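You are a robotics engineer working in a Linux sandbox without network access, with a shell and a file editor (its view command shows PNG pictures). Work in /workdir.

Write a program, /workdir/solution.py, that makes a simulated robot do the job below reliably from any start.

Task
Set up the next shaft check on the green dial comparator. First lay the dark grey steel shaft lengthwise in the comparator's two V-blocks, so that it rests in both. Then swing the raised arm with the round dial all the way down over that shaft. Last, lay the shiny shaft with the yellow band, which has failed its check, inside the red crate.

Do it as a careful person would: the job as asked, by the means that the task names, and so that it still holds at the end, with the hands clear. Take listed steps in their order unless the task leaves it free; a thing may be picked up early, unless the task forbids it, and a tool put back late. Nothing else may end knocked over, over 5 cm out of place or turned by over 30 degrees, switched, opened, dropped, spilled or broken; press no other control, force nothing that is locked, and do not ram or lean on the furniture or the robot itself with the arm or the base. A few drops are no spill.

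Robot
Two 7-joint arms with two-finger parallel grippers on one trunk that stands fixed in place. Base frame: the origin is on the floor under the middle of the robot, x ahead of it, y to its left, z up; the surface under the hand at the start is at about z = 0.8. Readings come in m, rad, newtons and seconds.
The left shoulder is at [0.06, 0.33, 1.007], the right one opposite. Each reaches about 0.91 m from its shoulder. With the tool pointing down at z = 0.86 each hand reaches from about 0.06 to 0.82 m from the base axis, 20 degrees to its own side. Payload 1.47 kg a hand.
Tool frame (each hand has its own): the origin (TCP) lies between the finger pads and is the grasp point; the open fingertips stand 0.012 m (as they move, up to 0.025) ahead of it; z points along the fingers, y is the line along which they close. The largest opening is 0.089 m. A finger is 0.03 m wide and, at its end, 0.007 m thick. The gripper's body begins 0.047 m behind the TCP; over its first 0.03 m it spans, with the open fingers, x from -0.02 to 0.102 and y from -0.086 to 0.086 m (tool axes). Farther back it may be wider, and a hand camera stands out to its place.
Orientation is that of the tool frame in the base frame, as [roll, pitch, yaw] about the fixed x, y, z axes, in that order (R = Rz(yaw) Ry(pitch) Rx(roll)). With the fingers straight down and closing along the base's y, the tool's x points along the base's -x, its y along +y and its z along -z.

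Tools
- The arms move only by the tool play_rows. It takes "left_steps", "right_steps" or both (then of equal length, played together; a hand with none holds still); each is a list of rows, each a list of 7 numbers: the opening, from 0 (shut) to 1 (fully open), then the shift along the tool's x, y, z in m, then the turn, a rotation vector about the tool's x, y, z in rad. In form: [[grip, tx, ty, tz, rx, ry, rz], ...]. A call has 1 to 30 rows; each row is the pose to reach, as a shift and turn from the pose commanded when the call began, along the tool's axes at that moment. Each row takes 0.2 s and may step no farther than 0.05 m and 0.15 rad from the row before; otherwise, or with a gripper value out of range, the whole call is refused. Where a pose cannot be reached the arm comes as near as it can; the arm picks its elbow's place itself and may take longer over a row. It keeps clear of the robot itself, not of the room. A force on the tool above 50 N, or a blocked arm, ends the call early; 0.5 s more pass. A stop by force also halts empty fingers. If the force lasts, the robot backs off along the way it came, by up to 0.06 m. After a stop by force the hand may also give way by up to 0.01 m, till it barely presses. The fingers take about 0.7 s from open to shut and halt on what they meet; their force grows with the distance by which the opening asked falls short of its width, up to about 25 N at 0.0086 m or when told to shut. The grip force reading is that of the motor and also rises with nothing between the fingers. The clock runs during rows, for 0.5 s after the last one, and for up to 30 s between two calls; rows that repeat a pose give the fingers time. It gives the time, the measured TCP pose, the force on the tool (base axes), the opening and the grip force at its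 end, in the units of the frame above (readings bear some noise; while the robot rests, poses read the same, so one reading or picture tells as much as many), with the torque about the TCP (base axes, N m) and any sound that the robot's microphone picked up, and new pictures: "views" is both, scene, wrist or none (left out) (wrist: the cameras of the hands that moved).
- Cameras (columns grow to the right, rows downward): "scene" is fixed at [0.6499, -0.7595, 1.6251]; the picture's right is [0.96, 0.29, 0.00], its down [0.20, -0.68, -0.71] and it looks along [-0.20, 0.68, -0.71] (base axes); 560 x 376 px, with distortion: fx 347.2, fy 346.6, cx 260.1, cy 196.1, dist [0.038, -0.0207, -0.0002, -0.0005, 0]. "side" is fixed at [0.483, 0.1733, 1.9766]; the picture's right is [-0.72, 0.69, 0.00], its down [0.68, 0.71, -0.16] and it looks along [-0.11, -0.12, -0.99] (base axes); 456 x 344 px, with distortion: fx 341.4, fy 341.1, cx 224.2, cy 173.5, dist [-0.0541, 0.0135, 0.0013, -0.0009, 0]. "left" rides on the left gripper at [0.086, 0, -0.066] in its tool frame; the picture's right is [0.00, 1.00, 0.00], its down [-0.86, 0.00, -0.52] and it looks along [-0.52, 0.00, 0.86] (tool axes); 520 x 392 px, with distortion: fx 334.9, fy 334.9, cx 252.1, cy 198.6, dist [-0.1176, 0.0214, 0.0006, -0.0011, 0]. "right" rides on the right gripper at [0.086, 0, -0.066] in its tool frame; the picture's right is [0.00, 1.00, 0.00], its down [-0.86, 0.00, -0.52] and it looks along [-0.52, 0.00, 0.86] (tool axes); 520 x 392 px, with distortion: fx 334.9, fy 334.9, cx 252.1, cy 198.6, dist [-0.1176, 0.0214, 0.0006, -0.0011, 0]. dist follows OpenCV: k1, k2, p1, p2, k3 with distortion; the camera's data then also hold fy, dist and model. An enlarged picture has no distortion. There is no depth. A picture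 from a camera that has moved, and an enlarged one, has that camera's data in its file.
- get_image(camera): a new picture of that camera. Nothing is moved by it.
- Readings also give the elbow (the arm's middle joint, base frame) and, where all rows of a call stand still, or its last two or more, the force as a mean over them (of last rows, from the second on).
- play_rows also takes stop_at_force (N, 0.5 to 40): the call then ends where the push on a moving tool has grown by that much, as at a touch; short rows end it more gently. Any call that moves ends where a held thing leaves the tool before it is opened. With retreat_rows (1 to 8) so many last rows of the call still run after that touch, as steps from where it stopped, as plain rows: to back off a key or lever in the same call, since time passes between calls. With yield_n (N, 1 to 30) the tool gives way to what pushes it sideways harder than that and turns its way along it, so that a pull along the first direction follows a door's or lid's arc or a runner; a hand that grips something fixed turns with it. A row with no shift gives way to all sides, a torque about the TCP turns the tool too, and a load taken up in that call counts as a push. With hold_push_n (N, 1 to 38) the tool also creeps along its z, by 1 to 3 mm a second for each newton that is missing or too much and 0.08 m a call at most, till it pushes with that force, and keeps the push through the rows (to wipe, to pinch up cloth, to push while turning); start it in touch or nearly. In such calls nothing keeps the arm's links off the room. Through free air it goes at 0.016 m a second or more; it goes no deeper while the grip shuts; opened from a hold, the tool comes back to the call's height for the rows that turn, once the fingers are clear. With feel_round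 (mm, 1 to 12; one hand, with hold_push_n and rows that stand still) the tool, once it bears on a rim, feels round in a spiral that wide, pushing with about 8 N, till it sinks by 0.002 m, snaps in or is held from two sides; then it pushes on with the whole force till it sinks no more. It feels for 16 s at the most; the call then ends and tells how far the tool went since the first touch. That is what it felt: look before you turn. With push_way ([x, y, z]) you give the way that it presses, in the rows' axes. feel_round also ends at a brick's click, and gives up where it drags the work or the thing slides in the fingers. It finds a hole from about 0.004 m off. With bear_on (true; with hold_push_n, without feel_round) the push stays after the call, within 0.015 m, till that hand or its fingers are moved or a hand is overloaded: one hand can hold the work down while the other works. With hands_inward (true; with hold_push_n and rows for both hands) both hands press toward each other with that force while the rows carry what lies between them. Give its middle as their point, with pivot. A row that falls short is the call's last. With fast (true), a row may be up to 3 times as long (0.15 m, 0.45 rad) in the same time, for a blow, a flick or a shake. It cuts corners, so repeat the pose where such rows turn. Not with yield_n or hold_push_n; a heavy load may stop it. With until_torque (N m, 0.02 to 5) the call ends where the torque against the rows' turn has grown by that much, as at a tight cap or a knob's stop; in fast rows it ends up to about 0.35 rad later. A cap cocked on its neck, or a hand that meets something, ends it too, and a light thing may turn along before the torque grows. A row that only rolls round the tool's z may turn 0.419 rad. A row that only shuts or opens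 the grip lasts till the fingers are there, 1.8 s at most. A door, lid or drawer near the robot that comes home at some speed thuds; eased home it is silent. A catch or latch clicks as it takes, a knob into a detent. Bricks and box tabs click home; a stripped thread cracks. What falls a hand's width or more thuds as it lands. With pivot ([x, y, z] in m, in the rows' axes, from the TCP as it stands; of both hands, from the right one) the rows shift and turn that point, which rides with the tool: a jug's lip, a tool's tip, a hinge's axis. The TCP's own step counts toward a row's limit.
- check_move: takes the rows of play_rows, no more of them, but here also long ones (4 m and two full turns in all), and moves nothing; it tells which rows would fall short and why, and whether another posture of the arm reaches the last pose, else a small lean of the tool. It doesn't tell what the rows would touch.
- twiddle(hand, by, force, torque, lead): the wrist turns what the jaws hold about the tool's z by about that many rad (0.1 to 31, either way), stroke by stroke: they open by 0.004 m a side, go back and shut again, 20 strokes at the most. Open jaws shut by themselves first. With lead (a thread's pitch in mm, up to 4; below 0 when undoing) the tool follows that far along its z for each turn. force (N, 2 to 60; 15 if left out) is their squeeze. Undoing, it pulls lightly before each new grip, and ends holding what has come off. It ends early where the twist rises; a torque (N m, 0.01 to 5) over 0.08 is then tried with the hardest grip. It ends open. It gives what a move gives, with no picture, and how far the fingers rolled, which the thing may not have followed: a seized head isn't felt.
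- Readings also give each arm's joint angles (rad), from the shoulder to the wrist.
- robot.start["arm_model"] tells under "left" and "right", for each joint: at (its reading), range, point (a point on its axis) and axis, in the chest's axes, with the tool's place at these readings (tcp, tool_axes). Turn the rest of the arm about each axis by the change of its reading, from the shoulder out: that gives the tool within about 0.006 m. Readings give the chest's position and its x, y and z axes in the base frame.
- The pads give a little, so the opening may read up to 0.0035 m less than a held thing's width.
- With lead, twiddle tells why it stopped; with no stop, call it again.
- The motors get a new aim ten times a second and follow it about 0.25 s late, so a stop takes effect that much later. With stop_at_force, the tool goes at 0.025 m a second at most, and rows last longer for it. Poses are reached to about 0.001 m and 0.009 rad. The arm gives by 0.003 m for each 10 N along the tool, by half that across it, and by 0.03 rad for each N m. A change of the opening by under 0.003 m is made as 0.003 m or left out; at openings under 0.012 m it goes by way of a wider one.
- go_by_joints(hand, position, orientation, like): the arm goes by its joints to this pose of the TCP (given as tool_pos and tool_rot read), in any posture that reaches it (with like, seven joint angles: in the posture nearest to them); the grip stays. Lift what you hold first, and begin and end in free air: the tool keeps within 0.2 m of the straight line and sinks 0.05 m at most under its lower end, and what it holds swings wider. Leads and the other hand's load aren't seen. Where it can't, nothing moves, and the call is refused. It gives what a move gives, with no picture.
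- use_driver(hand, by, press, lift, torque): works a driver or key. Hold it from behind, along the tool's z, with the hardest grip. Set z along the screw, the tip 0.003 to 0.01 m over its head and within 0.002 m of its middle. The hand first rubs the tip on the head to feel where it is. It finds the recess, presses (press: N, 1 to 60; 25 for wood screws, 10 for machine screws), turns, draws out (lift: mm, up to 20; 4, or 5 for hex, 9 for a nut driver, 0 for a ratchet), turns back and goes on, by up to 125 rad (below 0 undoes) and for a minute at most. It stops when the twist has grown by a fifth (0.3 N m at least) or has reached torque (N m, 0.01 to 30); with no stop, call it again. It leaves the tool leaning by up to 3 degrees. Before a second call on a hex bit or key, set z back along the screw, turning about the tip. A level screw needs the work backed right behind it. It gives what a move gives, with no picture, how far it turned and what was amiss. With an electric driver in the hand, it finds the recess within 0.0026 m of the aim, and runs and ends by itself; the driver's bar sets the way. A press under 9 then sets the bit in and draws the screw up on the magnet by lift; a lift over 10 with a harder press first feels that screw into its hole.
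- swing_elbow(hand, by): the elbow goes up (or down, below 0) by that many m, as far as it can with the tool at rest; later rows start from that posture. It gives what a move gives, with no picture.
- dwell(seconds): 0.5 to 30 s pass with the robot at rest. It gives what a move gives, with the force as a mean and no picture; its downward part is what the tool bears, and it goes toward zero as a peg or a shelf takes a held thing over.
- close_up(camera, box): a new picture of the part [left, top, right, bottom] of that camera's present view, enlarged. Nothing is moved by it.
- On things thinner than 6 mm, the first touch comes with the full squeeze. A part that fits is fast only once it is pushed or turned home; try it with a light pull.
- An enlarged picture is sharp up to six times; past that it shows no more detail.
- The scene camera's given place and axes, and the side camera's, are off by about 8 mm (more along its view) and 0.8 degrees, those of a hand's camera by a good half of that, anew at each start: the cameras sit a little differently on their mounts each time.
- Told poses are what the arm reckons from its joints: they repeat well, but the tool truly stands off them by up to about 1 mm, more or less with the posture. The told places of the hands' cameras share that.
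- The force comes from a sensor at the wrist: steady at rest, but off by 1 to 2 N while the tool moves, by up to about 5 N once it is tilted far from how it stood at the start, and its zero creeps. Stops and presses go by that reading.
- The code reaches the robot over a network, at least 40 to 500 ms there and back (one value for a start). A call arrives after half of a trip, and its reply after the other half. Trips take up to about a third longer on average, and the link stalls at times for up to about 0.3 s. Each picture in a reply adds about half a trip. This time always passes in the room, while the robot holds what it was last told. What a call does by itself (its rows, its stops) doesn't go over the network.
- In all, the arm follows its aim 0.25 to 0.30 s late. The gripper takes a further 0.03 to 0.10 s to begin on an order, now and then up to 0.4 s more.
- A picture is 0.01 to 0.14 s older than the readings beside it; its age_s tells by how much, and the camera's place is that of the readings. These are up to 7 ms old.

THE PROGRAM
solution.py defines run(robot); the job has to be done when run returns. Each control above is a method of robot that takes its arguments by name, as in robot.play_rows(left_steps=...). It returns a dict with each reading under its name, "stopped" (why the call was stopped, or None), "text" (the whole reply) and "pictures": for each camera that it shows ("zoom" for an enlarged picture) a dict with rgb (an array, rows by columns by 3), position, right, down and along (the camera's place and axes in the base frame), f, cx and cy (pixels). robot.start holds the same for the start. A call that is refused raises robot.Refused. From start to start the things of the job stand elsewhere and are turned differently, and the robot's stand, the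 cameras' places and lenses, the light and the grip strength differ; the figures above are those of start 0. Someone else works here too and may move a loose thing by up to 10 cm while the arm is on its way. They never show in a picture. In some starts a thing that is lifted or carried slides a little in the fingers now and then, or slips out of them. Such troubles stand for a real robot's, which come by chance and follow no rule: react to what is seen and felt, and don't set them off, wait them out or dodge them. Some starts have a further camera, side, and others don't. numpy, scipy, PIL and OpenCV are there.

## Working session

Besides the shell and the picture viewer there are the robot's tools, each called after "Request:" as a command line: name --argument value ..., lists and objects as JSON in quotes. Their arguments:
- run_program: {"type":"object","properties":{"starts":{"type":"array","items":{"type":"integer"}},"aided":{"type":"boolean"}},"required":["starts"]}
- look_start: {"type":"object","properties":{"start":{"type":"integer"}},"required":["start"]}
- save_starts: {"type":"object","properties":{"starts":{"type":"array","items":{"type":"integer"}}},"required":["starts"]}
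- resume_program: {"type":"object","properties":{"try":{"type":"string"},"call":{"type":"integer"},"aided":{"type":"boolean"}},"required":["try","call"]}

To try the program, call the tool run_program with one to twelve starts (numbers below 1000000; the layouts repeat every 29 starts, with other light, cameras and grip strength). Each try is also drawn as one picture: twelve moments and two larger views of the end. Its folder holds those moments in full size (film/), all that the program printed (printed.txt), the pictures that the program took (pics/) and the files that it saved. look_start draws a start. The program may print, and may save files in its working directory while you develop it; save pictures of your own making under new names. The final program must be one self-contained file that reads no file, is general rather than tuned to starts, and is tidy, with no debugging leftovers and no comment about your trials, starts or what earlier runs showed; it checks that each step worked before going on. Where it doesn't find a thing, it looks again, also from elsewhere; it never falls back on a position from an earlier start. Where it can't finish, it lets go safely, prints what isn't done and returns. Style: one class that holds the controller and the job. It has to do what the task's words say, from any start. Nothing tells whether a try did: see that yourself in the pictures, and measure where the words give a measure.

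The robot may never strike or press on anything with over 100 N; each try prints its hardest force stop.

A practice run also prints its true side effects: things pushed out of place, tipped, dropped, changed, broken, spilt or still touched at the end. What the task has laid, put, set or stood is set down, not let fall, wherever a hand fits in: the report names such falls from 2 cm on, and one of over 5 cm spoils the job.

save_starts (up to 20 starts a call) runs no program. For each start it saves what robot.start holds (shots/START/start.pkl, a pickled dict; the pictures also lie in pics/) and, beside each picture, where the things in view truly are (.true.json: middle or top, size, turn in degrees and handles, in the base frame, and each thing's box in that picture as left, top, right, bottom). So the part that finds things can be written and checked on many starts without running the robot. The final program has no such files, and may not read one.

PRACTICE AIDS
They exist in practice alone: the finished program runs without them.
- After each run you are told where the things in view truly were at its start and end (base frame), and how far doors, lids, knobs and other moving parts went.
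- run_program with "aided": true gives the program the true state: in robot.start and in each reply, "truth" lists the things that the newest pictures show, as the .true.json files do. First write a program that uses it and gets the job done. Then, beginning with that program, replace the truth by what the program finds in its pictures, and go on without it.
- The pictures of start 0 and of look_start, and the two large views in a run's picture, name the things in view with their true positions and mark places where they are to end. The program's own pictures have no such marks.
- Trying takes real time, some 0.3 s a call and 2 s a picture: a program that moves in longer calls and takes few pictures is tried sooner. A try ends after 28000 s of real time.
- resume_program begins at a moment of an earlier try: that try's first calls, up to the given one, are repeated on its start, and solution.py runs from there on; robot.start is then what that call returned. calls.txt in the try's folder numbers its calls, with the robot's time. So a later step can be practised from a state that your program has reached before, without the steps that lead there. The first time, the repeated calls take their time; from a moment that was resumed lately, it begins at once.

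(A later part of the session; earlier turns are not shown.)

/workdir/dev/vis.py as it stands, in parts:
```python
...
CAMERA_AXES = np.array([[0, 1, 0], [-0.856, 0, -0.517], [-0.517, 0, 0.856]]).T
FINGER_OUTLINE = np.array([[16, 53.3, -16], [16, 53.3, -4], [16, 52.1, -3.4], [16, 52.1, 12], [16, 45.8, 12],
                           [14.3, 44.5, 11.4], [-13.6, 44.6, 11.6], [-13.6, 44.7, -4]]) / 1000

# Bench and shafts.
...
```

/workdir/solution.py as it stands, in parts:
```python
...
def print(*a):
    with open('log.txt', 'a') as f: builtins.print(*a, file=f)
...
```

```bash
cd /workdir; cat dev/d7.py dev/t4.py dev/t5.py dev/v.py dev/mont.py
```

```text
from vis import *
import pickle,glob
from mont import mont
np.set_printoptions(suppress=True,linewidth=200,precision=3)
def get(s,tag,k=0):
    d=f'../runs/007_start{s}';f=sorted(glob.glob(f'{d}/*_{tag}.pkl'))[k];M=pickle.load(open(d+'/mounts.pk','rb'))
    p=pickle.load(open(f,'rb'));st=p['state'];h=min(HANDS,key=lambda h:np.linalg.norm(p['position']-st[h+'_tool_pos']))
    v=make_view(p,M[h],st[h+'_grip_width']);v['rgb']=p['rgb'];return v,st['T']
def draw(im,v,P,col,k=1):
    cv2.polylines(im,[((project(v,P)*k+(k-1)/2)*16).astype(np.int32)],False,col,1,cv2.LINE_AA,4)
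from vis import *
import pickle,glob,time,sys
np.set_printoptions(suppress=True,linewidth=200)
def dang(a,b,per=180): return round((np.degrees(a)-b+per/2)%per-per/2,1)
mm=lambda x:(np.asarray(x)*1e3).round(1)
def shafts(v,T,c,reach,z):
    out=[]
    for g in shaft_guesses(v,c,reach,z):
        m=measure_shaft(v,g)
        e=m and whole_shaft(v,m)
        if e is None: continue
        nm=min(('dark steel shaft','yellow-marked steel shaft'),key=lambda n:np.linalg.norm(e.mean(0)-T[n]['centre']))
        d=e[1]-e[0];hd=np.arctan2(*v['axes'][1::-1,1])
        out.append(f"{nm[0]}{mm(((e.mean(0)-T[nm]['centre'])@turn([0,0,hd]))[:2])} {dang(np.arctan2(d[1],d[0]),T[nm]['yaw'])} L{m['length']:.3f} c{m['cover']:.2f} a{m['alone']:.1f} b{m['band']:.2f} s{m['shade']:.2f}")
    return ' | '.join(out)
for d in sorted(glob.glob('../runs/007_*')):
    P=[]
    for f in sorted(glob.glob(d+'/*.pkl')):
        p=pickle.load(open(f,'rb'));st=p['state'];h=min(HANDS,key=lambda h:np.linalg.norm(p['position']-st[h+'_tool_pos']))
        P.append((f.split('_')[-1][:-4],h,p,st[h+'_grip_width'],st['T']))
    M={};print(d)
    for h in HANDS:
        vs=[make_view(p,np.zeros(6)) for t,hh,p,w,T in P if t=='round' and hh==h]
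        m,q=mount_from_fingers(vs);M[h]=mount_from_turning(vs,m);print(' ',h,mm(M[h]),round(q,2),end='')
    print();pickle.dump(M,open(d+'/mounts.pk','wb'))
    for i,(t,h,p,w,T) in enumerate(P):
        v=make_view(p,M[h],w);V=T['V-blocks of the comparator']['top'];K=T['red reject crate'];o=[]
        if t=='round' and h=='right':
            f,q=find_comparator(v);o+=['V',mm(f[:2]-V[:2]),round(q,2)]
            if i==4:o+=[shafts(v,T,v['place'],.4,.805)]
        if t=='inspect':
            f,q=refine_comparator(v,np.array([V[0]+.008,V[1]-.007,.8,.03]));a,aq=find_handle(v,f);o+=['V',mm(f[:2]-V[:2]),dang(f[3],0),round(q,2),np.degrees(a).round(1),round(aq,2)]
        if t in('nearK','overK','end') or (t=='round' and h=='left'):
            k=find_crate(v);o+=['K']+([None] if k is None else [mm(k[:2]-K['top'][:2]),dang(k[3],K['yaw'])])
        if t=='hover': o+=[shafts(v,T,v['place'],.25,.805)]
        if t=='end': o+=[shafts(v,T,K['top'],.06,.819)]
        if o: print('  ',t[:4],*o,end='\n' if i in (2,5) or t in('hover','end') else ';')
from d7 import *
ims=[]
for s,tag,k,z,reach in [(35,'hover',1,.805,.25),(41,'hover',0,.805,.25),(10,'end',0,.819,.06)]:
    v,T=get(s,tag,k);im=v['rgb'][:,:,::-1].copy()
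    for g in shaft_guesses(v,v['place'] if z<.81 else T['red reject crate']['top'],reach,z):
        m=measure_shaft(v,g);draw(im,v,np.linspace(*g,20),(255,0,0))
        if m: draw(im,v,np.linspace(*m['ends'],20),(0,0,255));print(s,{k:np.round(np.array(x,float),3).tolist() for k,x in m.items() if k in('length','cover','true_ends')})
    ims.append(im)
for s in [300018,41,35]:
    v,T=get(s,'inspect');f=np.array([*T['V-blocks of the comparator']['top'][:2],.8,0])
    im=cv2.resize(v['rgb'][:,:,::-1],None,fx=3,fy=3,interpolation=cv2.INTER_CUBIC)
    for P in placed(f,steel_model(0)[::2,:3]): cv2.circle(im,tuple((project(v,P)*3+1).round().astype(int).tolist()),1,(0,0,255),-1)
    c=(project(v,f[:3]+[.03,0,.03])*3).astype(int);ims.append(im[max(0,c[1]-330):c[1]+270,c[0]-280:c[0]+280])
mont(ims,'o.png',3)
import sys,pickle,glob
from mont import mont
fs=[f for a in sys.argv[3:] for f in sorted(glob.glob('/workdir/runs/'+a+'.pkl'))]
mont([pickle.load(open(f,'rb'))['rgb'][:,:,::-1] for f in fs],'/workdir/dev/o.png',int(sys.argv[1]),float(sys.argv[2]),[f.split('start')[-1][:-4] for f in fs])
import sys,cv2,numpy as np
def mont(files,out,cols,scale=1.0,labels=None):
    ims=[cv2.imread(f) if isinstance(f,str) else f for f in files]
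    h=max(i.shape[0] for i in ims);w=max(i.shape[1] for i in ims)
    rows=(len(ims)+cols-1)//cols
    M=np.zeros((rows*h,cols*w,3),np.uint8)
    for k,i in enumerate(ims):
        i=i.copy()
        if labels: cv2.putText(i,str(labels[k]),(5,20),0,0.6,(0,255,255),2)
        M[k//cols*h:k//cols*h+i.shape[0],k%cols*w:k%cols*w+i.shape[1]]=i
    if scale!=1: M=cv2.resize(M,None,fx=scale,fy=scale,interpolation=cv2.INTER_AREA if scale<1 else cv2.INTER_CUBIC)
    cv2.imwrite(out,M)
if __name__=='__main__':
    mont(sys.argv[4:],sys.argv[1],int(sys.argv[2]),float(sys.argv[3]),[f.split('/')[-1][:-4] for f in sys.argv[4:]])
```

```bash
cd /workdir/dev; cat summ.py; python3 - <<'E'
import json,glob,numpy as np
for s in range(29):
    T={}
    for f in glob.glob(f'../shots/{s}/pics/*.true.json')+glob.glob(f'../shots/{s}/*.true.json'):
        j=json.load(open(f))
        if isinstance(j,dict): j=j.get('things',j)
        for t in j: T[t['name']]=t
    if s==0: print(list(T))
    def g(n,k='centre'):
        t=T.get(n); 
        if not t: return None
        p=t.get(k) or t.get('top') or t.get('centre'); return f"({p[0]:.2f},{p[1]:.2f},{t.get('yaw',0):.0f})"
    print(s,'V',g('V-blocks of the comparator'),'D',g('dark steel shaft'),'Y',g('yellow-marked steel shaft'),'K',g('red reject crate'))
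E
python3 v.py 4 0.7 '007_start35/*round' '007_start35/*inspect' '007_start35/*hover' '007_start35/*low' '007_start35/*held' '007_start35/*overV' '007_start35/*K' '007_start35/*end'
```

```text
import json,glob,pickle,os,sys
for s in sorted(int(x) for x in os.listdir('shots')):
    T={}
    for f in glob.glob(f'shots/{s}/pics/*.true.json'):
        for t in json.load(open(f))['things']: T[t['name']]=t
    d=pickle.load(open(f'shots/{s}/start.pkl','rb'))
    g=lambda n,*k:[T.get(n,{}).get(a) for a in k]
    print(s,'side' in d['pictures'],'D',*g('dark steel shaft','centre','size','yaw'),'Y',*g('yellow-marked steel shaft','centre','size','yaw'),'C',*g('red reject crate','top','size','yaw'))
    print('     V',*g('V-blocks of the comparator','top','size','yaw'),'A',*g('dial arm','pivot','handles','axis','now','shut_open'), set(T)-{'dark steel shaft','yellow-marked steel shaft','red reject crate','V-blocks of the comparator','dial arm','dial plunger'})
['dark steel shaft', 'V-blocks of the comparator', 'dial arm', 'yellow-marked steel shaft', 'red reject crate', 'dial plunger']
0 V (0.62,-0.18,-90) D (0.38,0.00,-150) Y (0.35,-0.39,108) K (0.39,0.40,-175)
1 V (0.62,-0.08,-90) D (0.49,-0.11,-79) Y (0.39,-0.09,102) K (0.35,0.25,-100)
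2 V (0.57,-0.13,-90) D (0.41,-0.18,-96) Y (0.29,-0.15,109) K (0.34,0.34,117)
3 V (0.62,-0.13,-90) D (0.51,-0.19,-71) Y (0.40,-0.20,-81) K (0.39,0.20,-104)
4 V (0.57,-0.18,-90) D (0.37,-0.30,95) Y (0.46,-0.19,68) K (0.34,0.27,72)
5 V (0.62,-0.13,-90) D (0.48,-0.15,60) Y (0.38,-0.12,-95) K (0.42,0.42,-103)
6 V (0.57,-0.13,-90) D (0.46,-0.30,-80) Y (0.23,-0.14,83) K (0.37,0.34,106)
7 V (0.57,-0.13,-90) D (0.42,-0.08,-122) Y (0.36,-0.25,-174) K (0.32,0.20,-95)
8 V (0.62,-0.13,-90) D (0.46,-0.16,179) Y (0.29,-0.23,86) K (0.43,0.20,86)
9 V (0.62,-0.13,-90) D (0.33,-0.26,96) Y (0.39,-0.30,95) K (0.45,0.20,-90)
10 V (0.57,-0.18,-90) D (0.49,-0.18,75) Y (0.31,-0.31,107) K (0.37,0.17,84)
11 V (0.62,-0.18,-90) D (0.36,-0.09,158) Y (0.34,-0.29,-58) K (0.39,0.11,173)
12 V (0.57,-0.13,-90) D (0.39,-0.06,-65) Y (0.23,-0.14,85) K (0.33,0.23,-91)
13 V (0.62,-0.18,-90) D (0.43,-0.41,-37) Y (0.47,-0.14,53) K (0.40,0.19,112)
14 V (0.62,-0.13,-90) D (0.44,0.01,-69) Y (0.37,-0.34,177) K (0.38,0.27,180)
15 V (0.57,-0.13,-90) D (0.40,-0.08,84) Y (0.30,-0.20,-64) K (0.32,0.38,-106)
16 V (0.62,-0.13,-90) D (0.50,-0.12,-86) Y (0.37,-0.15,-112) K (0.39,0.21,-7)
17 V (0.62,-0.18,-90) D (0.51,-0.29,77) Y (0.39,-0.12,77) K (0.39,0.20,86)
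18 V (0.57,-0.13,-90) D (0.45,-0.22,63) Y (0.29,-0.26,79) K (0.35,0.41,-117)
19 V (0.57,-0.08,-90) D (0.45,-0.11,-104) Y (0.27,-0.16,62) K (0.33,0.26,-70)
20 V (0.62,-0.13,-90) D (0.44,-0.26,-8) Y (0.39,-0.35,12) K (0.36,0.21,-98)
21 V (0.57,-0.18,-90) D (0.43,-0.18,105) Y (0.27,-0.28,-65) K (0.36,0.15,-90)
22 V (0.57,-0.13,-90) D (0.40,-0.21,-89) Y (0.35,-0.22,-96) K (0.36,0.20,-90)
23 V (0.62,-0.13,-90) D (0.52,0.00,10) Y (0.40,-0.37,94) K (0.40,0.21,83)
24 V (0.62,-0.13,-90) D (0.49,-0.18,114) Y (0.33,-0.21,84) K (0.41,0.20,-90)
25 V (0.57,-0.08,-90) D (0.46,-0.08,-58) Y (0.39,-0.26,175) K (0.35,0.47,-112)
26 V (0.62,-0.13,-90) D (0.29,-0.21,-91) Y (0.55,-0.27,-12) K (0.41,0.37,108)
27 V (0.62,-0.13,-90) D (0.47,-0.15,89) Y (0.35,-0.26,-68) K (0.39,0.15,-8)
28 V (0.62,-0.18,-90) D (0.47,-0.34,49) Y (0.33,-0.13,50) K (0.40,0.19,100)
```

View /workdir/dev/o.png

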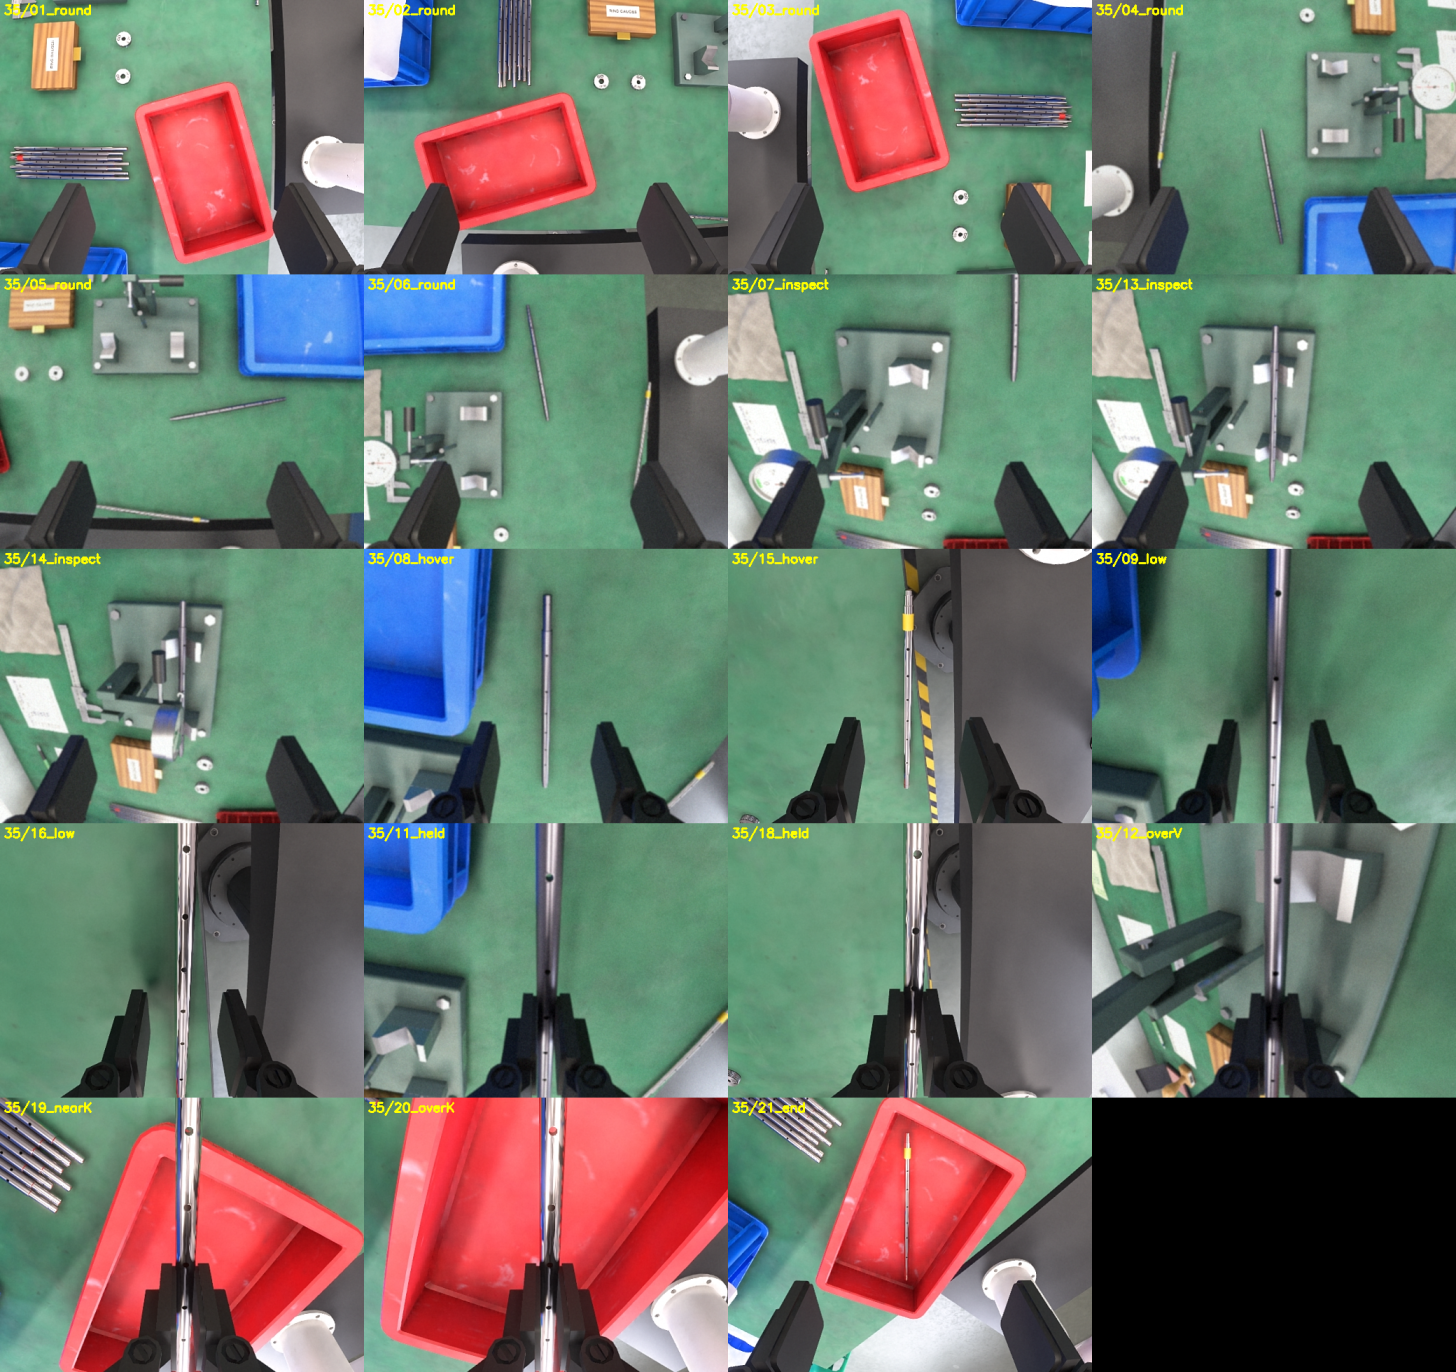

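```bash
cd /workdir; python3 - <<'E'
import pickle,numpy as np
np.set_printoptions(precision=4,suppress=True)
d=pickle.load(open('shots/0/start.pkl','rb'))
m=d['arm_model']['right']
print(m)
P=[]
for s in range(40):
    d=pickle.load(open(f'shots/{s}/start.pkl','rb'))
    P.append(np.r_[d['left_tool_pos'],d['left_joint angles'][6],d['right_tool_pos'],d['right_joint angles'][6],d['chest position']])
P=np.array(P);print(P.min(0),P.max(0),sep='\n')
E
grep -h STOP runs/*/printed.txt runs/*/log.txt 2>/dev/null | sed 's/[0-9.]\+/N/g' | sort | uniq -c; ls runs/007_start35; grep -ho "\['.*" runs/*/printed.txt runs/*/log.txt | sed 's/[0-9.]\+/N/g' | cut -c1-300| sort | uniq -c | sort -rn | head -20
```

```text
{'at': [1.2439, -0.90687, -0.61139, 2.08898, -0.4866, 1.82614, -2.44032], 'range': [[-3.05433, 3.05433], [-2.02458, 2.05949], [-3.05433, 3.05433], [-0.05236, 3.15905], [-3.05433, 3.05433], [-1.65806, 3.10669], [-3.05433, 3.05433]], 'point': [[0.06, -0.33, 0.0], [0.06, -0.33, 0.0], [-0.0141, -0.5485, 0.1805], [0.0229, -0.5331, 0.2144], [0.2858, -0.3583, 0.368], [0.2858, -0.3583, 0.368], [0.3441, -0.309, 0.2712]], 'axis': [[0.0, 0.0, 1.0], [-0.947, 0.3212, 0.0], [-0.253, -0.7459, 0.6162], [-0.6619, 0.5979, 0.4521], [0.7383, 0.6244, 0.2552], [-0.6457, 0.7636, -0.0001], [0.0021, 0.0016, -1.0]], 'slides': [False, False, False, False, False, False, False], 'tcp': [0.3444, -0.3088, 0.1214], 'tool_axes': [[-1.0, -0.0006, -0.0021], [-0.0006, 1.0, 0.0016], [0.0021, 0.0016, -1.0]]}
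[ 0.3183  0.0015  1.0745 -2.553   0.2869 -0.4548  1.0961 -2.463  -0.0002
 -0.0002  1.0067]
[ 0.4626  0.1316  1.2042 -2.258   0.4178 -0.1701  1.1991  2.571   0.0002
  0.0002  1.0073]
      6   STOP stopped in row N (left hand): the force on the tool changed by as much as was asked; the commanded pose now lies on the row's line, as far along as the tool got
     62   STOP stopped in row N (right hand): the force on the tool changed by as much as was asked; the commanded pose now lies on the row's line, as far along as the tool got
01_round.pkl
02_round.pkl
03_round.pkl
04_round.pkl
05_round.pkl
06_round.pkl
07_inspect.pkl
08_hover.pkl
09_low.pkl
10_shut.pkl
11_held.pkl
12_overV.pkl
13_inspect.pkl
14_inspect.pkl
15_hover.pkl
16_low.pkl
17_shut.pkl
18_held.pkl
19_nearK.pkl
20_overK.pkl
21_end.pkl
calls.txt
film
film.png
log.txt
mounts.pk
pics
printed.txt
solution.py
      2 ['right hand out of reach, approached as far as the arm can: row N (row N: the arm is stretched; short by N m and N rad)']
      1 ['stopped', 'text', 'N times; it has an f, cx and cy of its own', 'truth', 'pictures']
      1 ['left hand out of reach, approached as far as the arm can: row N (row N: the arm is stretched; short by N m and N rad)']
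```

```bash
cd /workdir; tail -20 solution.py; cut -c1-200 runs/007_start35/log.txt | tail -52
```

```text
    ln = lambda a: D(45) - a / 3
    a = D(75)
    s.go(h, at(hd(a), ln(a), 0.08), at(hd(a), ln(a), 0.012), grip=0.04, step=0.015)
    s.go(h, grip=0.013)
    s.go(h, *[at(hd(a), ln(a), 0.012) for a in D(np.linspace(75, 8, 20)[1:])])
    s.go(h, *[at(hd(a), ln(a), 0.012) for a in D(np.linspace(8, -6, 15)[1:])], stop_at_force=5)
    s.go(h, grip=0.028)
    s.go(h, at(hd(0), ln(0), 0.12))
    inspect()
    K = s.T['red reject crate']; k = np.array(K['top'])
    if np.linalg.norm((k - SH[h])[:2]) > 0.68:
        s.go(h, [0.25, -0.6, 1.15, D(-270), 0, 0]); h = 'left'
    s.pick(h, YL, SG[h] * np.pi)
    psi = s.wrap(h, k, D(K['yaw'] + 25), np.pi); u = np.array([np.cos(psi), np.sin(psi)])
    s.go(h, [*(k[:2] - 0.1 * u), 0.95, psi]); s.pic(h, 'nearK'); s.show(YL); s.show('red reject crate')
    s.go(h, [*k[:2], 0.93, psi]); s.pic(h, 'overK'); s.show(YL); s.show('red reject crate')
    s.go(h, [*k[:2], 0.85], stop_at_force=3)
    s.go(h, [*k[:2], 0.825], stop_at_force=3, step=0.001)
    s.go(h, s.pose(h)[0] + [0, 0, 0.001], grip=0.026)
    s.go(h, [*k[:2], 0.95]); s.go(h, [*(k[:2] - 0.08 * u), 1.08], grip=0.089); s.pic(h, 'end'); s.show(YL)
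  r [ 0.4719 -0.3717  0.9389] e [ 0.7  0.2 -1.1] 0.006 q7 1.25 F [0.0, 0.2, 0.5] [-0.02, -0.01, 0.0] w 0.0499 0.0 t 39.1 
    dark steel shaft {'centre': [0.459, -0.303, 0.805], 'yaw': -80.0, 'tilt': 0}
  r [ 0.4581 -0.3026  0.8398] e [-0.9  0.4 -0.2] 0.007 q7 1.445 F [0.3, 0.0, 0.3] [0.0, 0.04, 0.01] w 0.0361 0.0 t 41.3 
    dark steel shaft {'centre': [0.459, -0.303, 0.805], 'yaw': -80.0, 'tilt': 0}
  r [ 0.4591 -0.3028  0.8296] e [ 0.1  0.2 -0.4] 0.004 q7 1.468 F [0.0, 0.3, 0.3] [-0.05, -0.01, 0.01] w 0.0361 0.1 t 42.7 
  STOP stopped in row 10 (right hand): the force on the tool changed by as much as was asked; the commanded pose now lies on the row's line, as far along as the tool got
  r [ 0.4595 -0.3032  0.824 ] e [ 0.5 -0.2  6. ] 0.008 q7 1.48 F [-0.2, 0.1, 0.6] [-0.03, 0.02, 0.01] w 0.0361 1.0 t 45.4 ["stopped in row 10 (right hand): the force on the tool changed by as much as 
  r [ 0.4596 -0.3033  0.8251] e [ 0.1 -0.1 -0.1] 0.004 q7 1.471 F [0.1, 0.1, 0.1] [-0.03, 0.01, 0.0] w 0.0361 0.0 t 46.4 
  r [ 0.4597 -0.3033  0.8251] e [0.1 0.  0. ] 0.004 q7 1.47 F [0.1, 0.0, 0.0] [-0.02, 0.01, 0.06] w 0.0099 27.7 t 47.8 
  r [ 0.458  -0.3036  0.9301] e [-1.  -0.6  0.1] 0.005 q7 1.393 F [0.0, 0.0, -1.4] [-0.01, -0.01, 0.0] w 0.0099 27.7 t 50.2 
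    dark steel shaft {'centre': [0.459, -0.303, 0.91], 'yaw': -80.0, 'tilt': 1}
  r [ 0.5634 -0.1295  0.9007] e [-0.1  0.5 -0.7] 0.005 q7 2.367 F [0.1, -0.1, -1.2] [0.01, 0.03, 0.01] w 0.0099 27.9 t 55.0 
    dark steel shaft {'centre': [0.576, -0.128, 0.884], 'yaw': -90.0, 'tilt': 35}
  r [ 0.5639 -0.13    0.8835] e [0.4 0.  0.1] 0.005 q7 2.342 F [0.0, -0.3, -1.1] [0.02, 0.03, 0.02] w 0.0099 27.8 t 57.6 
  STOP stopped in row 14 (right hand): the force on the tool changed by as much as was asked; the commanded pose now lies on the row's line, as far along as the tool got
  r [ 0.5628 -0.1297  0.8735] e [-0.7  0.3  7.1] 0.008 q7 2.349 F [-0.9, -0.3, -0.3] [0.04, 0.06, 0.08] w 0.0099 27.9 t 61.1 ["stopped in row 14 (right hand): the force on the tool changed by as much 
  r [ 0.5639 -0.1294  0.8735] e [1.1 0.3 0. ] 0.008 q7 2.347 F [0.1, -0.3, 0.1] [0.03, 0.0, 0.02] w 0.026 0.2 t 62.3 
  r [ 0.4834 -0.13    0.9901] e [0.2 0.  0. ] 0.003 q7 2.121 F [0.4, -0.2, 0.3] [0.02, 0.07, 0.01] w 0.026 0.2 t 64.2 
  r [ 0.5357 -0.2157  1.0601] e [ 0.7 -0.7  0.1] 0.007 q7 1.78 F [0.2, -0.1, 0.4] [0.01, 0.02, -0.01] w 0.0889 0.0 t 65.8 
  r [ 0.6388 -0.1933  0.9757] e [ 0.2 -0.3 -0.3] 0.007 q7 2.012 F [0.0, -0.2, 0.1] [0.03, 0.0, 0.01] w 0.04 0.0 t 69.2 
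  r [ 0.6387 -0.1935  0.9758] e [-0.1 -0.2  0.1] 0.004 q7 2.009 F [0.0, -0.2, 0.4] [-0.01, 0.01, 0.06] w 0.0156 10.7 t 70.4 
  r [ 0.5852 -0.1928  0.9181] e [-0.4  0.2 -0.1] 0.002 q7 1.885 F [0.2, 0.3, 0.0] [-0.05, 0.09, 0.01] w 0.0156 11.5 t 77.3 
  STOP stopped in row 13 (right hand): the force on the tool changed by as much as was asked; the commanded pose now lies on the row's line, as far along as the tool got
  r [ 0.5843 -0.193   0.9067] e [-0.3  0.   5.5] 0.016 q7 1.918 F [-0.9, -0.3, 0.0] [-0.05, -0.03, 0.05] w 0.0156 10.9 t 80.6 ["stopped in row 13 (right hand): the force on the tool changed by as much
  r [ 0.5841 -0.1929  0.9056] e [-0.2  0.1 -1.1] 0.007 q7 1.925 F [0.3, -0.2, 0.3] [0.01, 0.04, 0.01] w 0.0275 0.1 t 82.6 
  r [ 0.5084 -0.1915  0.9848] e [ 0.3  1.5 -0.1] 0.005 q7 1.707 F [0.2, -0.3, -0.1] [0.04, -0.01, 0.01] w 0.0275 0.1 t 84.2 
  r [ 0.5348 -0.2165  1.0598] e [-0.2 -1.5 -0.2] 0.004 q7 1.714 F [-0.3, -0.4, -0.1] [0.03, -0.05, 0.0] w 0.0884 0.0 t 86.2 
  r [ 0.2508 -0.6002  1.1509] e [ 0.8 -0.2  0.9] 0.005 q7 0.405 F [-0.1, 0.0, 0.2] [0.01, -0.03, 0.0] w 0.0884 0.1 t 90.1 
  l [ 0.2256 -0.2084  0.9399] e [-0.9  0.1 -0.1] 0.005 q7 -0.15 F [-0.1, 0.3, 0.0] [-0.05, -0.02, 0.0] w 0.0499 0.0 t 98.8 
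    yellow-marked steel shaft {'centre': [0.235, -0.139, 0.805], 'yaw': 83.0, 'tilt': 0}
  l [ 0.2345 -0.1392  0.84  ] e [-0.5 -0.2  0. ] 0.004 q7 -0.161 F [0.3, -0.2, 0.1] [0.01, 0.01, 0.0] w 0.0361 0.1 t 101.0 
    yellow-marked steel shaft {'centre': [0.235, -0.139, 0.805], 'yaw': 83.0, 'tilt': 0}
  l [ 0.2357 -0.1389  0.8301] e [0.7 0.1 0.1] 0.007 q7 -0.138 F [0.3, -0.2, -0.2] [0.03, 0.03, -0.01] w 0.0361 0.1 t 102.4 
  STOP stopped in row 8 (left hand): the force on the tool changed by as much as was asked; the commanded pose now lies on the row's line, as far along as the tool got
  l [ 0.2351 -0.1395  0.8245] e [ 0.1 -0.5  6.5] 0.002 q7 -0.136 F [0.1, 0.0, 0.1] [0.01, 0.0, 0.0] w 0.0361 0.0 t 105.0 ["stopped in row 8 (left hand): the force on the tool changed by as much as was
  l [ 0.2351 -0.1395  0.8256] e [ 0.   0.  -0.1] 0.004 q7 -0.14 F [-0.1, -0.1, 0.2] [-0.01, -0.04, -0.01] w 0.0361 0.2 t 106.2 
  l [ 0.2351 -0.1396  0.8255] e [ 0.  -0.1 -0.1] 0.008 q7 -0.131 F [0.1, 0.2, 0.4] [0.19, -0.02, 0.0] w 0.0092 27.7 t 107.6 
  l [ 0.2355 -0.1383  0.93  ] e [0.5 0.7 0. ] 0.005 q7 -0.298 F [-0.1, -0.2, -1.4] [0.03, -0.03, -0.01] w 0.0092 27.5 t 110.1 
    yellow-marked steel shaft {'centre': [0.235, -0.138, 0.909], 'yaw': 83.0, 'tilt': 1}
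  l [0.4363 0.2623 0.9516] e [-0.3  0.8  1.6] 0.004 q7 -0.798 F [-0.1, -0.2, -1.2] [0.04, -0.03, -0.01] w 0.0092 27.8 t 113.8 
    yellow-marked steel shaft {'centre': [0.436, 0.263, 0.931], 'yaw': 131.0, 'tilt': 0}
    red reject crate {'top': [0.371, 0.337, 0.814], 'yaw': 106.0}
  l [0.3713 0.3364 0.9304] e [ 0.3 -0.6  0.4] 0.005 q7 -1.025 F [0.6, 0.1, -1.0] [-0.01, 0.07, 0.0] w 0.0092 27.7 t 115.6 
    yellow-marked steel shaft {'centre': [0.371, 0.337, 0.91], 'yaw': 131.0, 'tilt': 1}
    red reject crate {'top': [0.371, 0.337, 0.814], 'yaw': 106.0}
  l [0.3706 0.3367 0.8502] e [-0.4 -0.3  0.2] 0.005 q7 -1.016 F [0.1, 0.1, -1.4] [-0.01, 0.01, 0.0] w 0.0092 27.8 t 120.0 
  STOP stopped in row 13 (left hand): the force on the tool changed by as much as was asked; the commanded pose now lies on the row's line, as far along as the tool got
  l [0.3718 0.3371 0.839 ] e [ 0.8  0.1 14. ] 0.006 q7 -1.011 F [0.2, 0.0, -0.4] [0.01, 0.03, 0.0] w 0.0092 28.1 t 123.5 ["stopped in row 13 (left hand): the force on the tool changed by as much as wa
  l [0.3715 0.3369 0.8399] e [-0.3 -0.2 -0.1] 0.005 q7 -1.009 F [0.0, 0.1, -0.2] [-0.02, -0.01, -0.01] w 0.026 0.0 t 125.1 
  l [0.371  0.3367 0.9506] e [ 0.  -0.3  0.6] 0.004 q7 -1.011 F [0.2, 0.2, -0.4] [-0.05, 0.02, 0.01] w 0.026 0.1 t 126.7 
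  l [0.4235 0.2758 1.0797] e [ 0.  -0.8 -0.3] 0.003 q7 -0.846 F [0.1, 0.2, 0.2] [-0.03, 0.01, 0.0] w 0.0889 0.0 t 128.5 
    yellow-marked steel shaft {'centre': [0.371, 0.337, 0.819], 'yaw': 131.0, 'tilt': 1}
```

```bash
cd /workdir/dev; cp vis.py vis_old.py; python3 - <<'E'
s=open('vis.py').read()
s=s.replace('''FINGER_OUTLINE = np.array([[16, 53.3, -16], [16, 53.3, -4], [16, 52.1, -3.4], [16, 52.1, 12], [16, 45.8, 12],
                           [14.3, 44.5, 11.4], [-13.6, 44.6, 11.6], [-13.6, 44.7, -4]]) / 1000
''','''FINGER_OUTLINE = np.array([[14, 53.3, -16.6], [14, 53.3, -4.6], [14, 52.1, -4], [14, 52.1, 11.4], [14, 45.8, 11.4],
                           [12.3, 44.5, 10.8], [-15.6, 44.6, 11], [-15.6, 44.7, -4.6]]) / 1000
''')
open('vis.py','w').write(s)
E
nproc; time python3 t4.py
```

```text
2
../runs/007_start10
  left [ 1.5  0.6  7.4  6.5 -4.7 -1.8] 0.7  right [ 3.8 -2.6  1.1  2.8  4.8 -0.6] 0.76
   roun K [-0.8 -0.8] 0.3;   roun K [-1.2 -0.3] 0.3;   roun K [-1.4 -0.8] 0.4
   roun V [-5.3  1.7] 0.8;   roun V [-6.7  1.2] 0.79 d[0.6 0.2] -0.3 L0.251 c1.00 a1.0 b0.00 s-0.03 | y[ 1.5 -0.1] -0.4 L0.206 c1.00 a1.0 b0.03 s0.17;   roun V [-5. -2.] 0.76
   insp V [-1.5 -3. ] 0.5 0.3 76.0 0.87;   hove d[1.1 0.6] -0.2 L0.253 c1.00 a1.0 b0.06 s-0.05
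   insp V [-1. -1.] 0.5 0.27 76.5 0.85;   insp V [-0.5 -1.5] -0.1 0.24 0.5 0.74;   hove y[ 0.5 -0.1] -0.4 L0.252 c1.00 a1.0 b0.75 s0.19
   near K [-0.1 -1.8] 0.1;   over K None;   end K [-0.  -0.7] 0.1 
../runs/007_start1005
  left [-2.2 -1.2 -8.9 -1.5  4.5  3. ] 0.74  right [ 4.6  4.5  1.1 -2.3  3.8  2. ] 0.79
   roun K [-0.4 -1.2] 0.6;   roun K [-0.2 -0.8] 0.4;   roun K [-0.1 -0.8] 0.2
   roun V [-4.1  0.8] 0.76;   roun V [-5.9 -1.2] 0.75 d[0.8 0.2] -0.2 L0.252 c1.00 a1.0 b0.02 s-0.07 | y[ 1.6 -1.2] 0.0 L0.252 c0.99 a1.0 b0.90 s0.21;   roun V [-5.5 -2. ] 0.65
   insp V [ 1.  -0.5] -0.5 0.28 74.5 0.78;   hove d[1.5 0.9] -0.2 L0.253 c1.00 a1.0 b0.05 s-0.06 | y[2.5 2.2] 0.3 L0.162 c1.00 a1.0 b0.03 s0.22
   insp V [ 1.  -0.5] -0.3 0.24 75.5 0.83;   insp V [-0.5 -0.5] -0.3 0.22 0.5 0.73;   hove y[ 0.1 -1.3] 0.2 L0.255 c1.00 a1.0 b0.86 s0.29
   near K [-2.5  3.4] 0.2;   over K None;   end K [-2.3  1.3] 0.4 
../runs/007_start20007
  left [  2.5  -3.7   0.8 -13.1  -3.8   9.5] 0.58  right [-2.5  2.8  1.5 -1.1 -3.5  2.4] 0.71
   roun K [-0.5  0.2] 0.1;   roun K [-0.8 -0. ] 0.1;   roun K [-1.1 -0.5] 0.1
   roun V [-4.2  1. ] 0.78;   roun V [-8.7  0.5] 0.73 d[ 1.7 -1. ] 0.2 L0.252 c1.00 a1.0 b0.05 s0.17 | y[ 0.2 -1.7] 0.2 L0.252 c1.00 a1.0 b0.51 s0.21;   roun V [-4.3  0.5] 0.56
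   insp V [ 2.  -1.5] -0.3 0.28 74.5 0.67;   hove d[ 0.9 -0.2] 0.3 L0.253 c1.00 a1.0 b0.01 s0.16
   insp V [ 0.  -1.5] 0.5 0.26 75.0 0.7;   insp V [ 0.  -1.5] 0.1 0.23 1.0 0.68;   hove y[2.7 0.9] -0.3 L0.254 c0.97 a1.0 b0.66 s0.24
../runs/007_start300018
  left [-0.7  2.8  0.4 -4.5  2.  10.2] 0.59  right [-0.3 -3.1 -5.7 -4.9  3.7  3.8] 0.74
   roun K [0. 2.] -0.2;   roun K [0.2 1.9] -0.3;   roun K [-0.5  1.9] -0.2
   roun V [-2.1 -1.4] 0.78;   roun V [-2.6 -0.7] 0.74 d[ 0.2 -1.1] 0.0 L0.251 c1.00 a1.0 b0.01 s0.02 | y[-0.6 -1.2] -0.6 L0.252 c1.00 a1.0 b0.35 s0.23;   roun V [-2.7  0.1] 0.7
   insp V [ 4. -1.] -0.9 0.23 74.0 0.69;   hove d[ 0.1 -0.6] -0.3 L0.253 c1.00 a1.0 b0.02 s0.13
   insp V [ 4. -1.] -0.9 0.2 73.5 0.68;   insp V [ 3. -1.] -0.9 0.19 -4.0 0.6;   hove y[-0.4 -0.3] -0.5 L0.253 c1.00 a1.0 b0.78 s0.21 | d[ 2.5 24.5] -0.8 L0.252 c0.84 a0.0 b0.04 s-0.02 | d[36.1 57.4] -14.3 L0.172 c0.74 a0.2 b0.07 s2.56
   near K [-1.3  2.3] -0.4;   over K None;   end K [-0.5 -1.3] -0.4 
../runs/007_start35
  left [-4.1  2.3  3.3 -2.   2.1 -0.9] 0.73  right [-3.1 -0.5 -1.7 -1.7  2.3 -5.2] 0.77
   roun K [0.2 0.2] -0.2;   roun K [-0.1  0.6] -0.2;   roun K [-0.3  0.1] -0.2
   roun V [-3.1 -1.2] 0.78;   roun V [-2.6 -3.4] 0.76 d[-0.1  1.8] 0.2 L0.250 c1.00 a1.0 b0.02 s-0.01;   roun V [-5.9 -2.2] 0.6
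   insp V [-0.5 -3.5] 0.3 0.32 74.5 0.73;   hove d[-1.2  0.3] 0.4 L0.251 c1.00 a1.0 b0.01 s0.14
   insp V [-0.5 -3. ] 0.3 0.28 74.5 0.73;   insp V [-0.5 -3. ] 0.1 0.22 0.5 0.68;   hove 
   near K [ 0.4 -0.6] -0.7;   over K None;   end K [0.2 0.2] -0.3 y[  5.3 184.2] -40.8 L0.249 c0.93 a0.9 b0.02 s-1.25
../runs/007_start41
  left [-0.3  3.2  7.7 -1.1  0.2  7.5] 0.72  right [ 1.8  1.7 -1.7  7.9 10.7 15.3] 0.8
   roun K [1.5 0.5] -0.1;   roun K None;   roun K [1.1 0.9] 0.3
   roun V [-4.1 -4.1] 0.8;   roun V [-5.9 -1.2] 0.78 y[ 1.5 -0.4] -0.3 L0.250 c1.00 a1.0 b0.72 s0.74 | d[0.6 1.6] -0.0 L0.203 c1.00 a1.0 b0.03 s0.01;   roun V [-3.7 -4.5] 0.65
   insp V [ 2. -4.] -0.9 0.25 74.0 0.75;   hove 
   insp V [ 1. -3.] -0.3 0.2 74.0 0.77;   insp V [-1.5 -3.5] -0.3 0.2 2.0 0.74;   hove y[ 1.3 -0.7] -0.2 L0.254 c0.89 a1.0 b0.48 s0.31
   near K [0.4 1.3] -0.4;   over K None;   end K [ 0.6 -1.6] -0.2 
real	0m50.479s
user	0m47.765s
sys	0m5.886s
```

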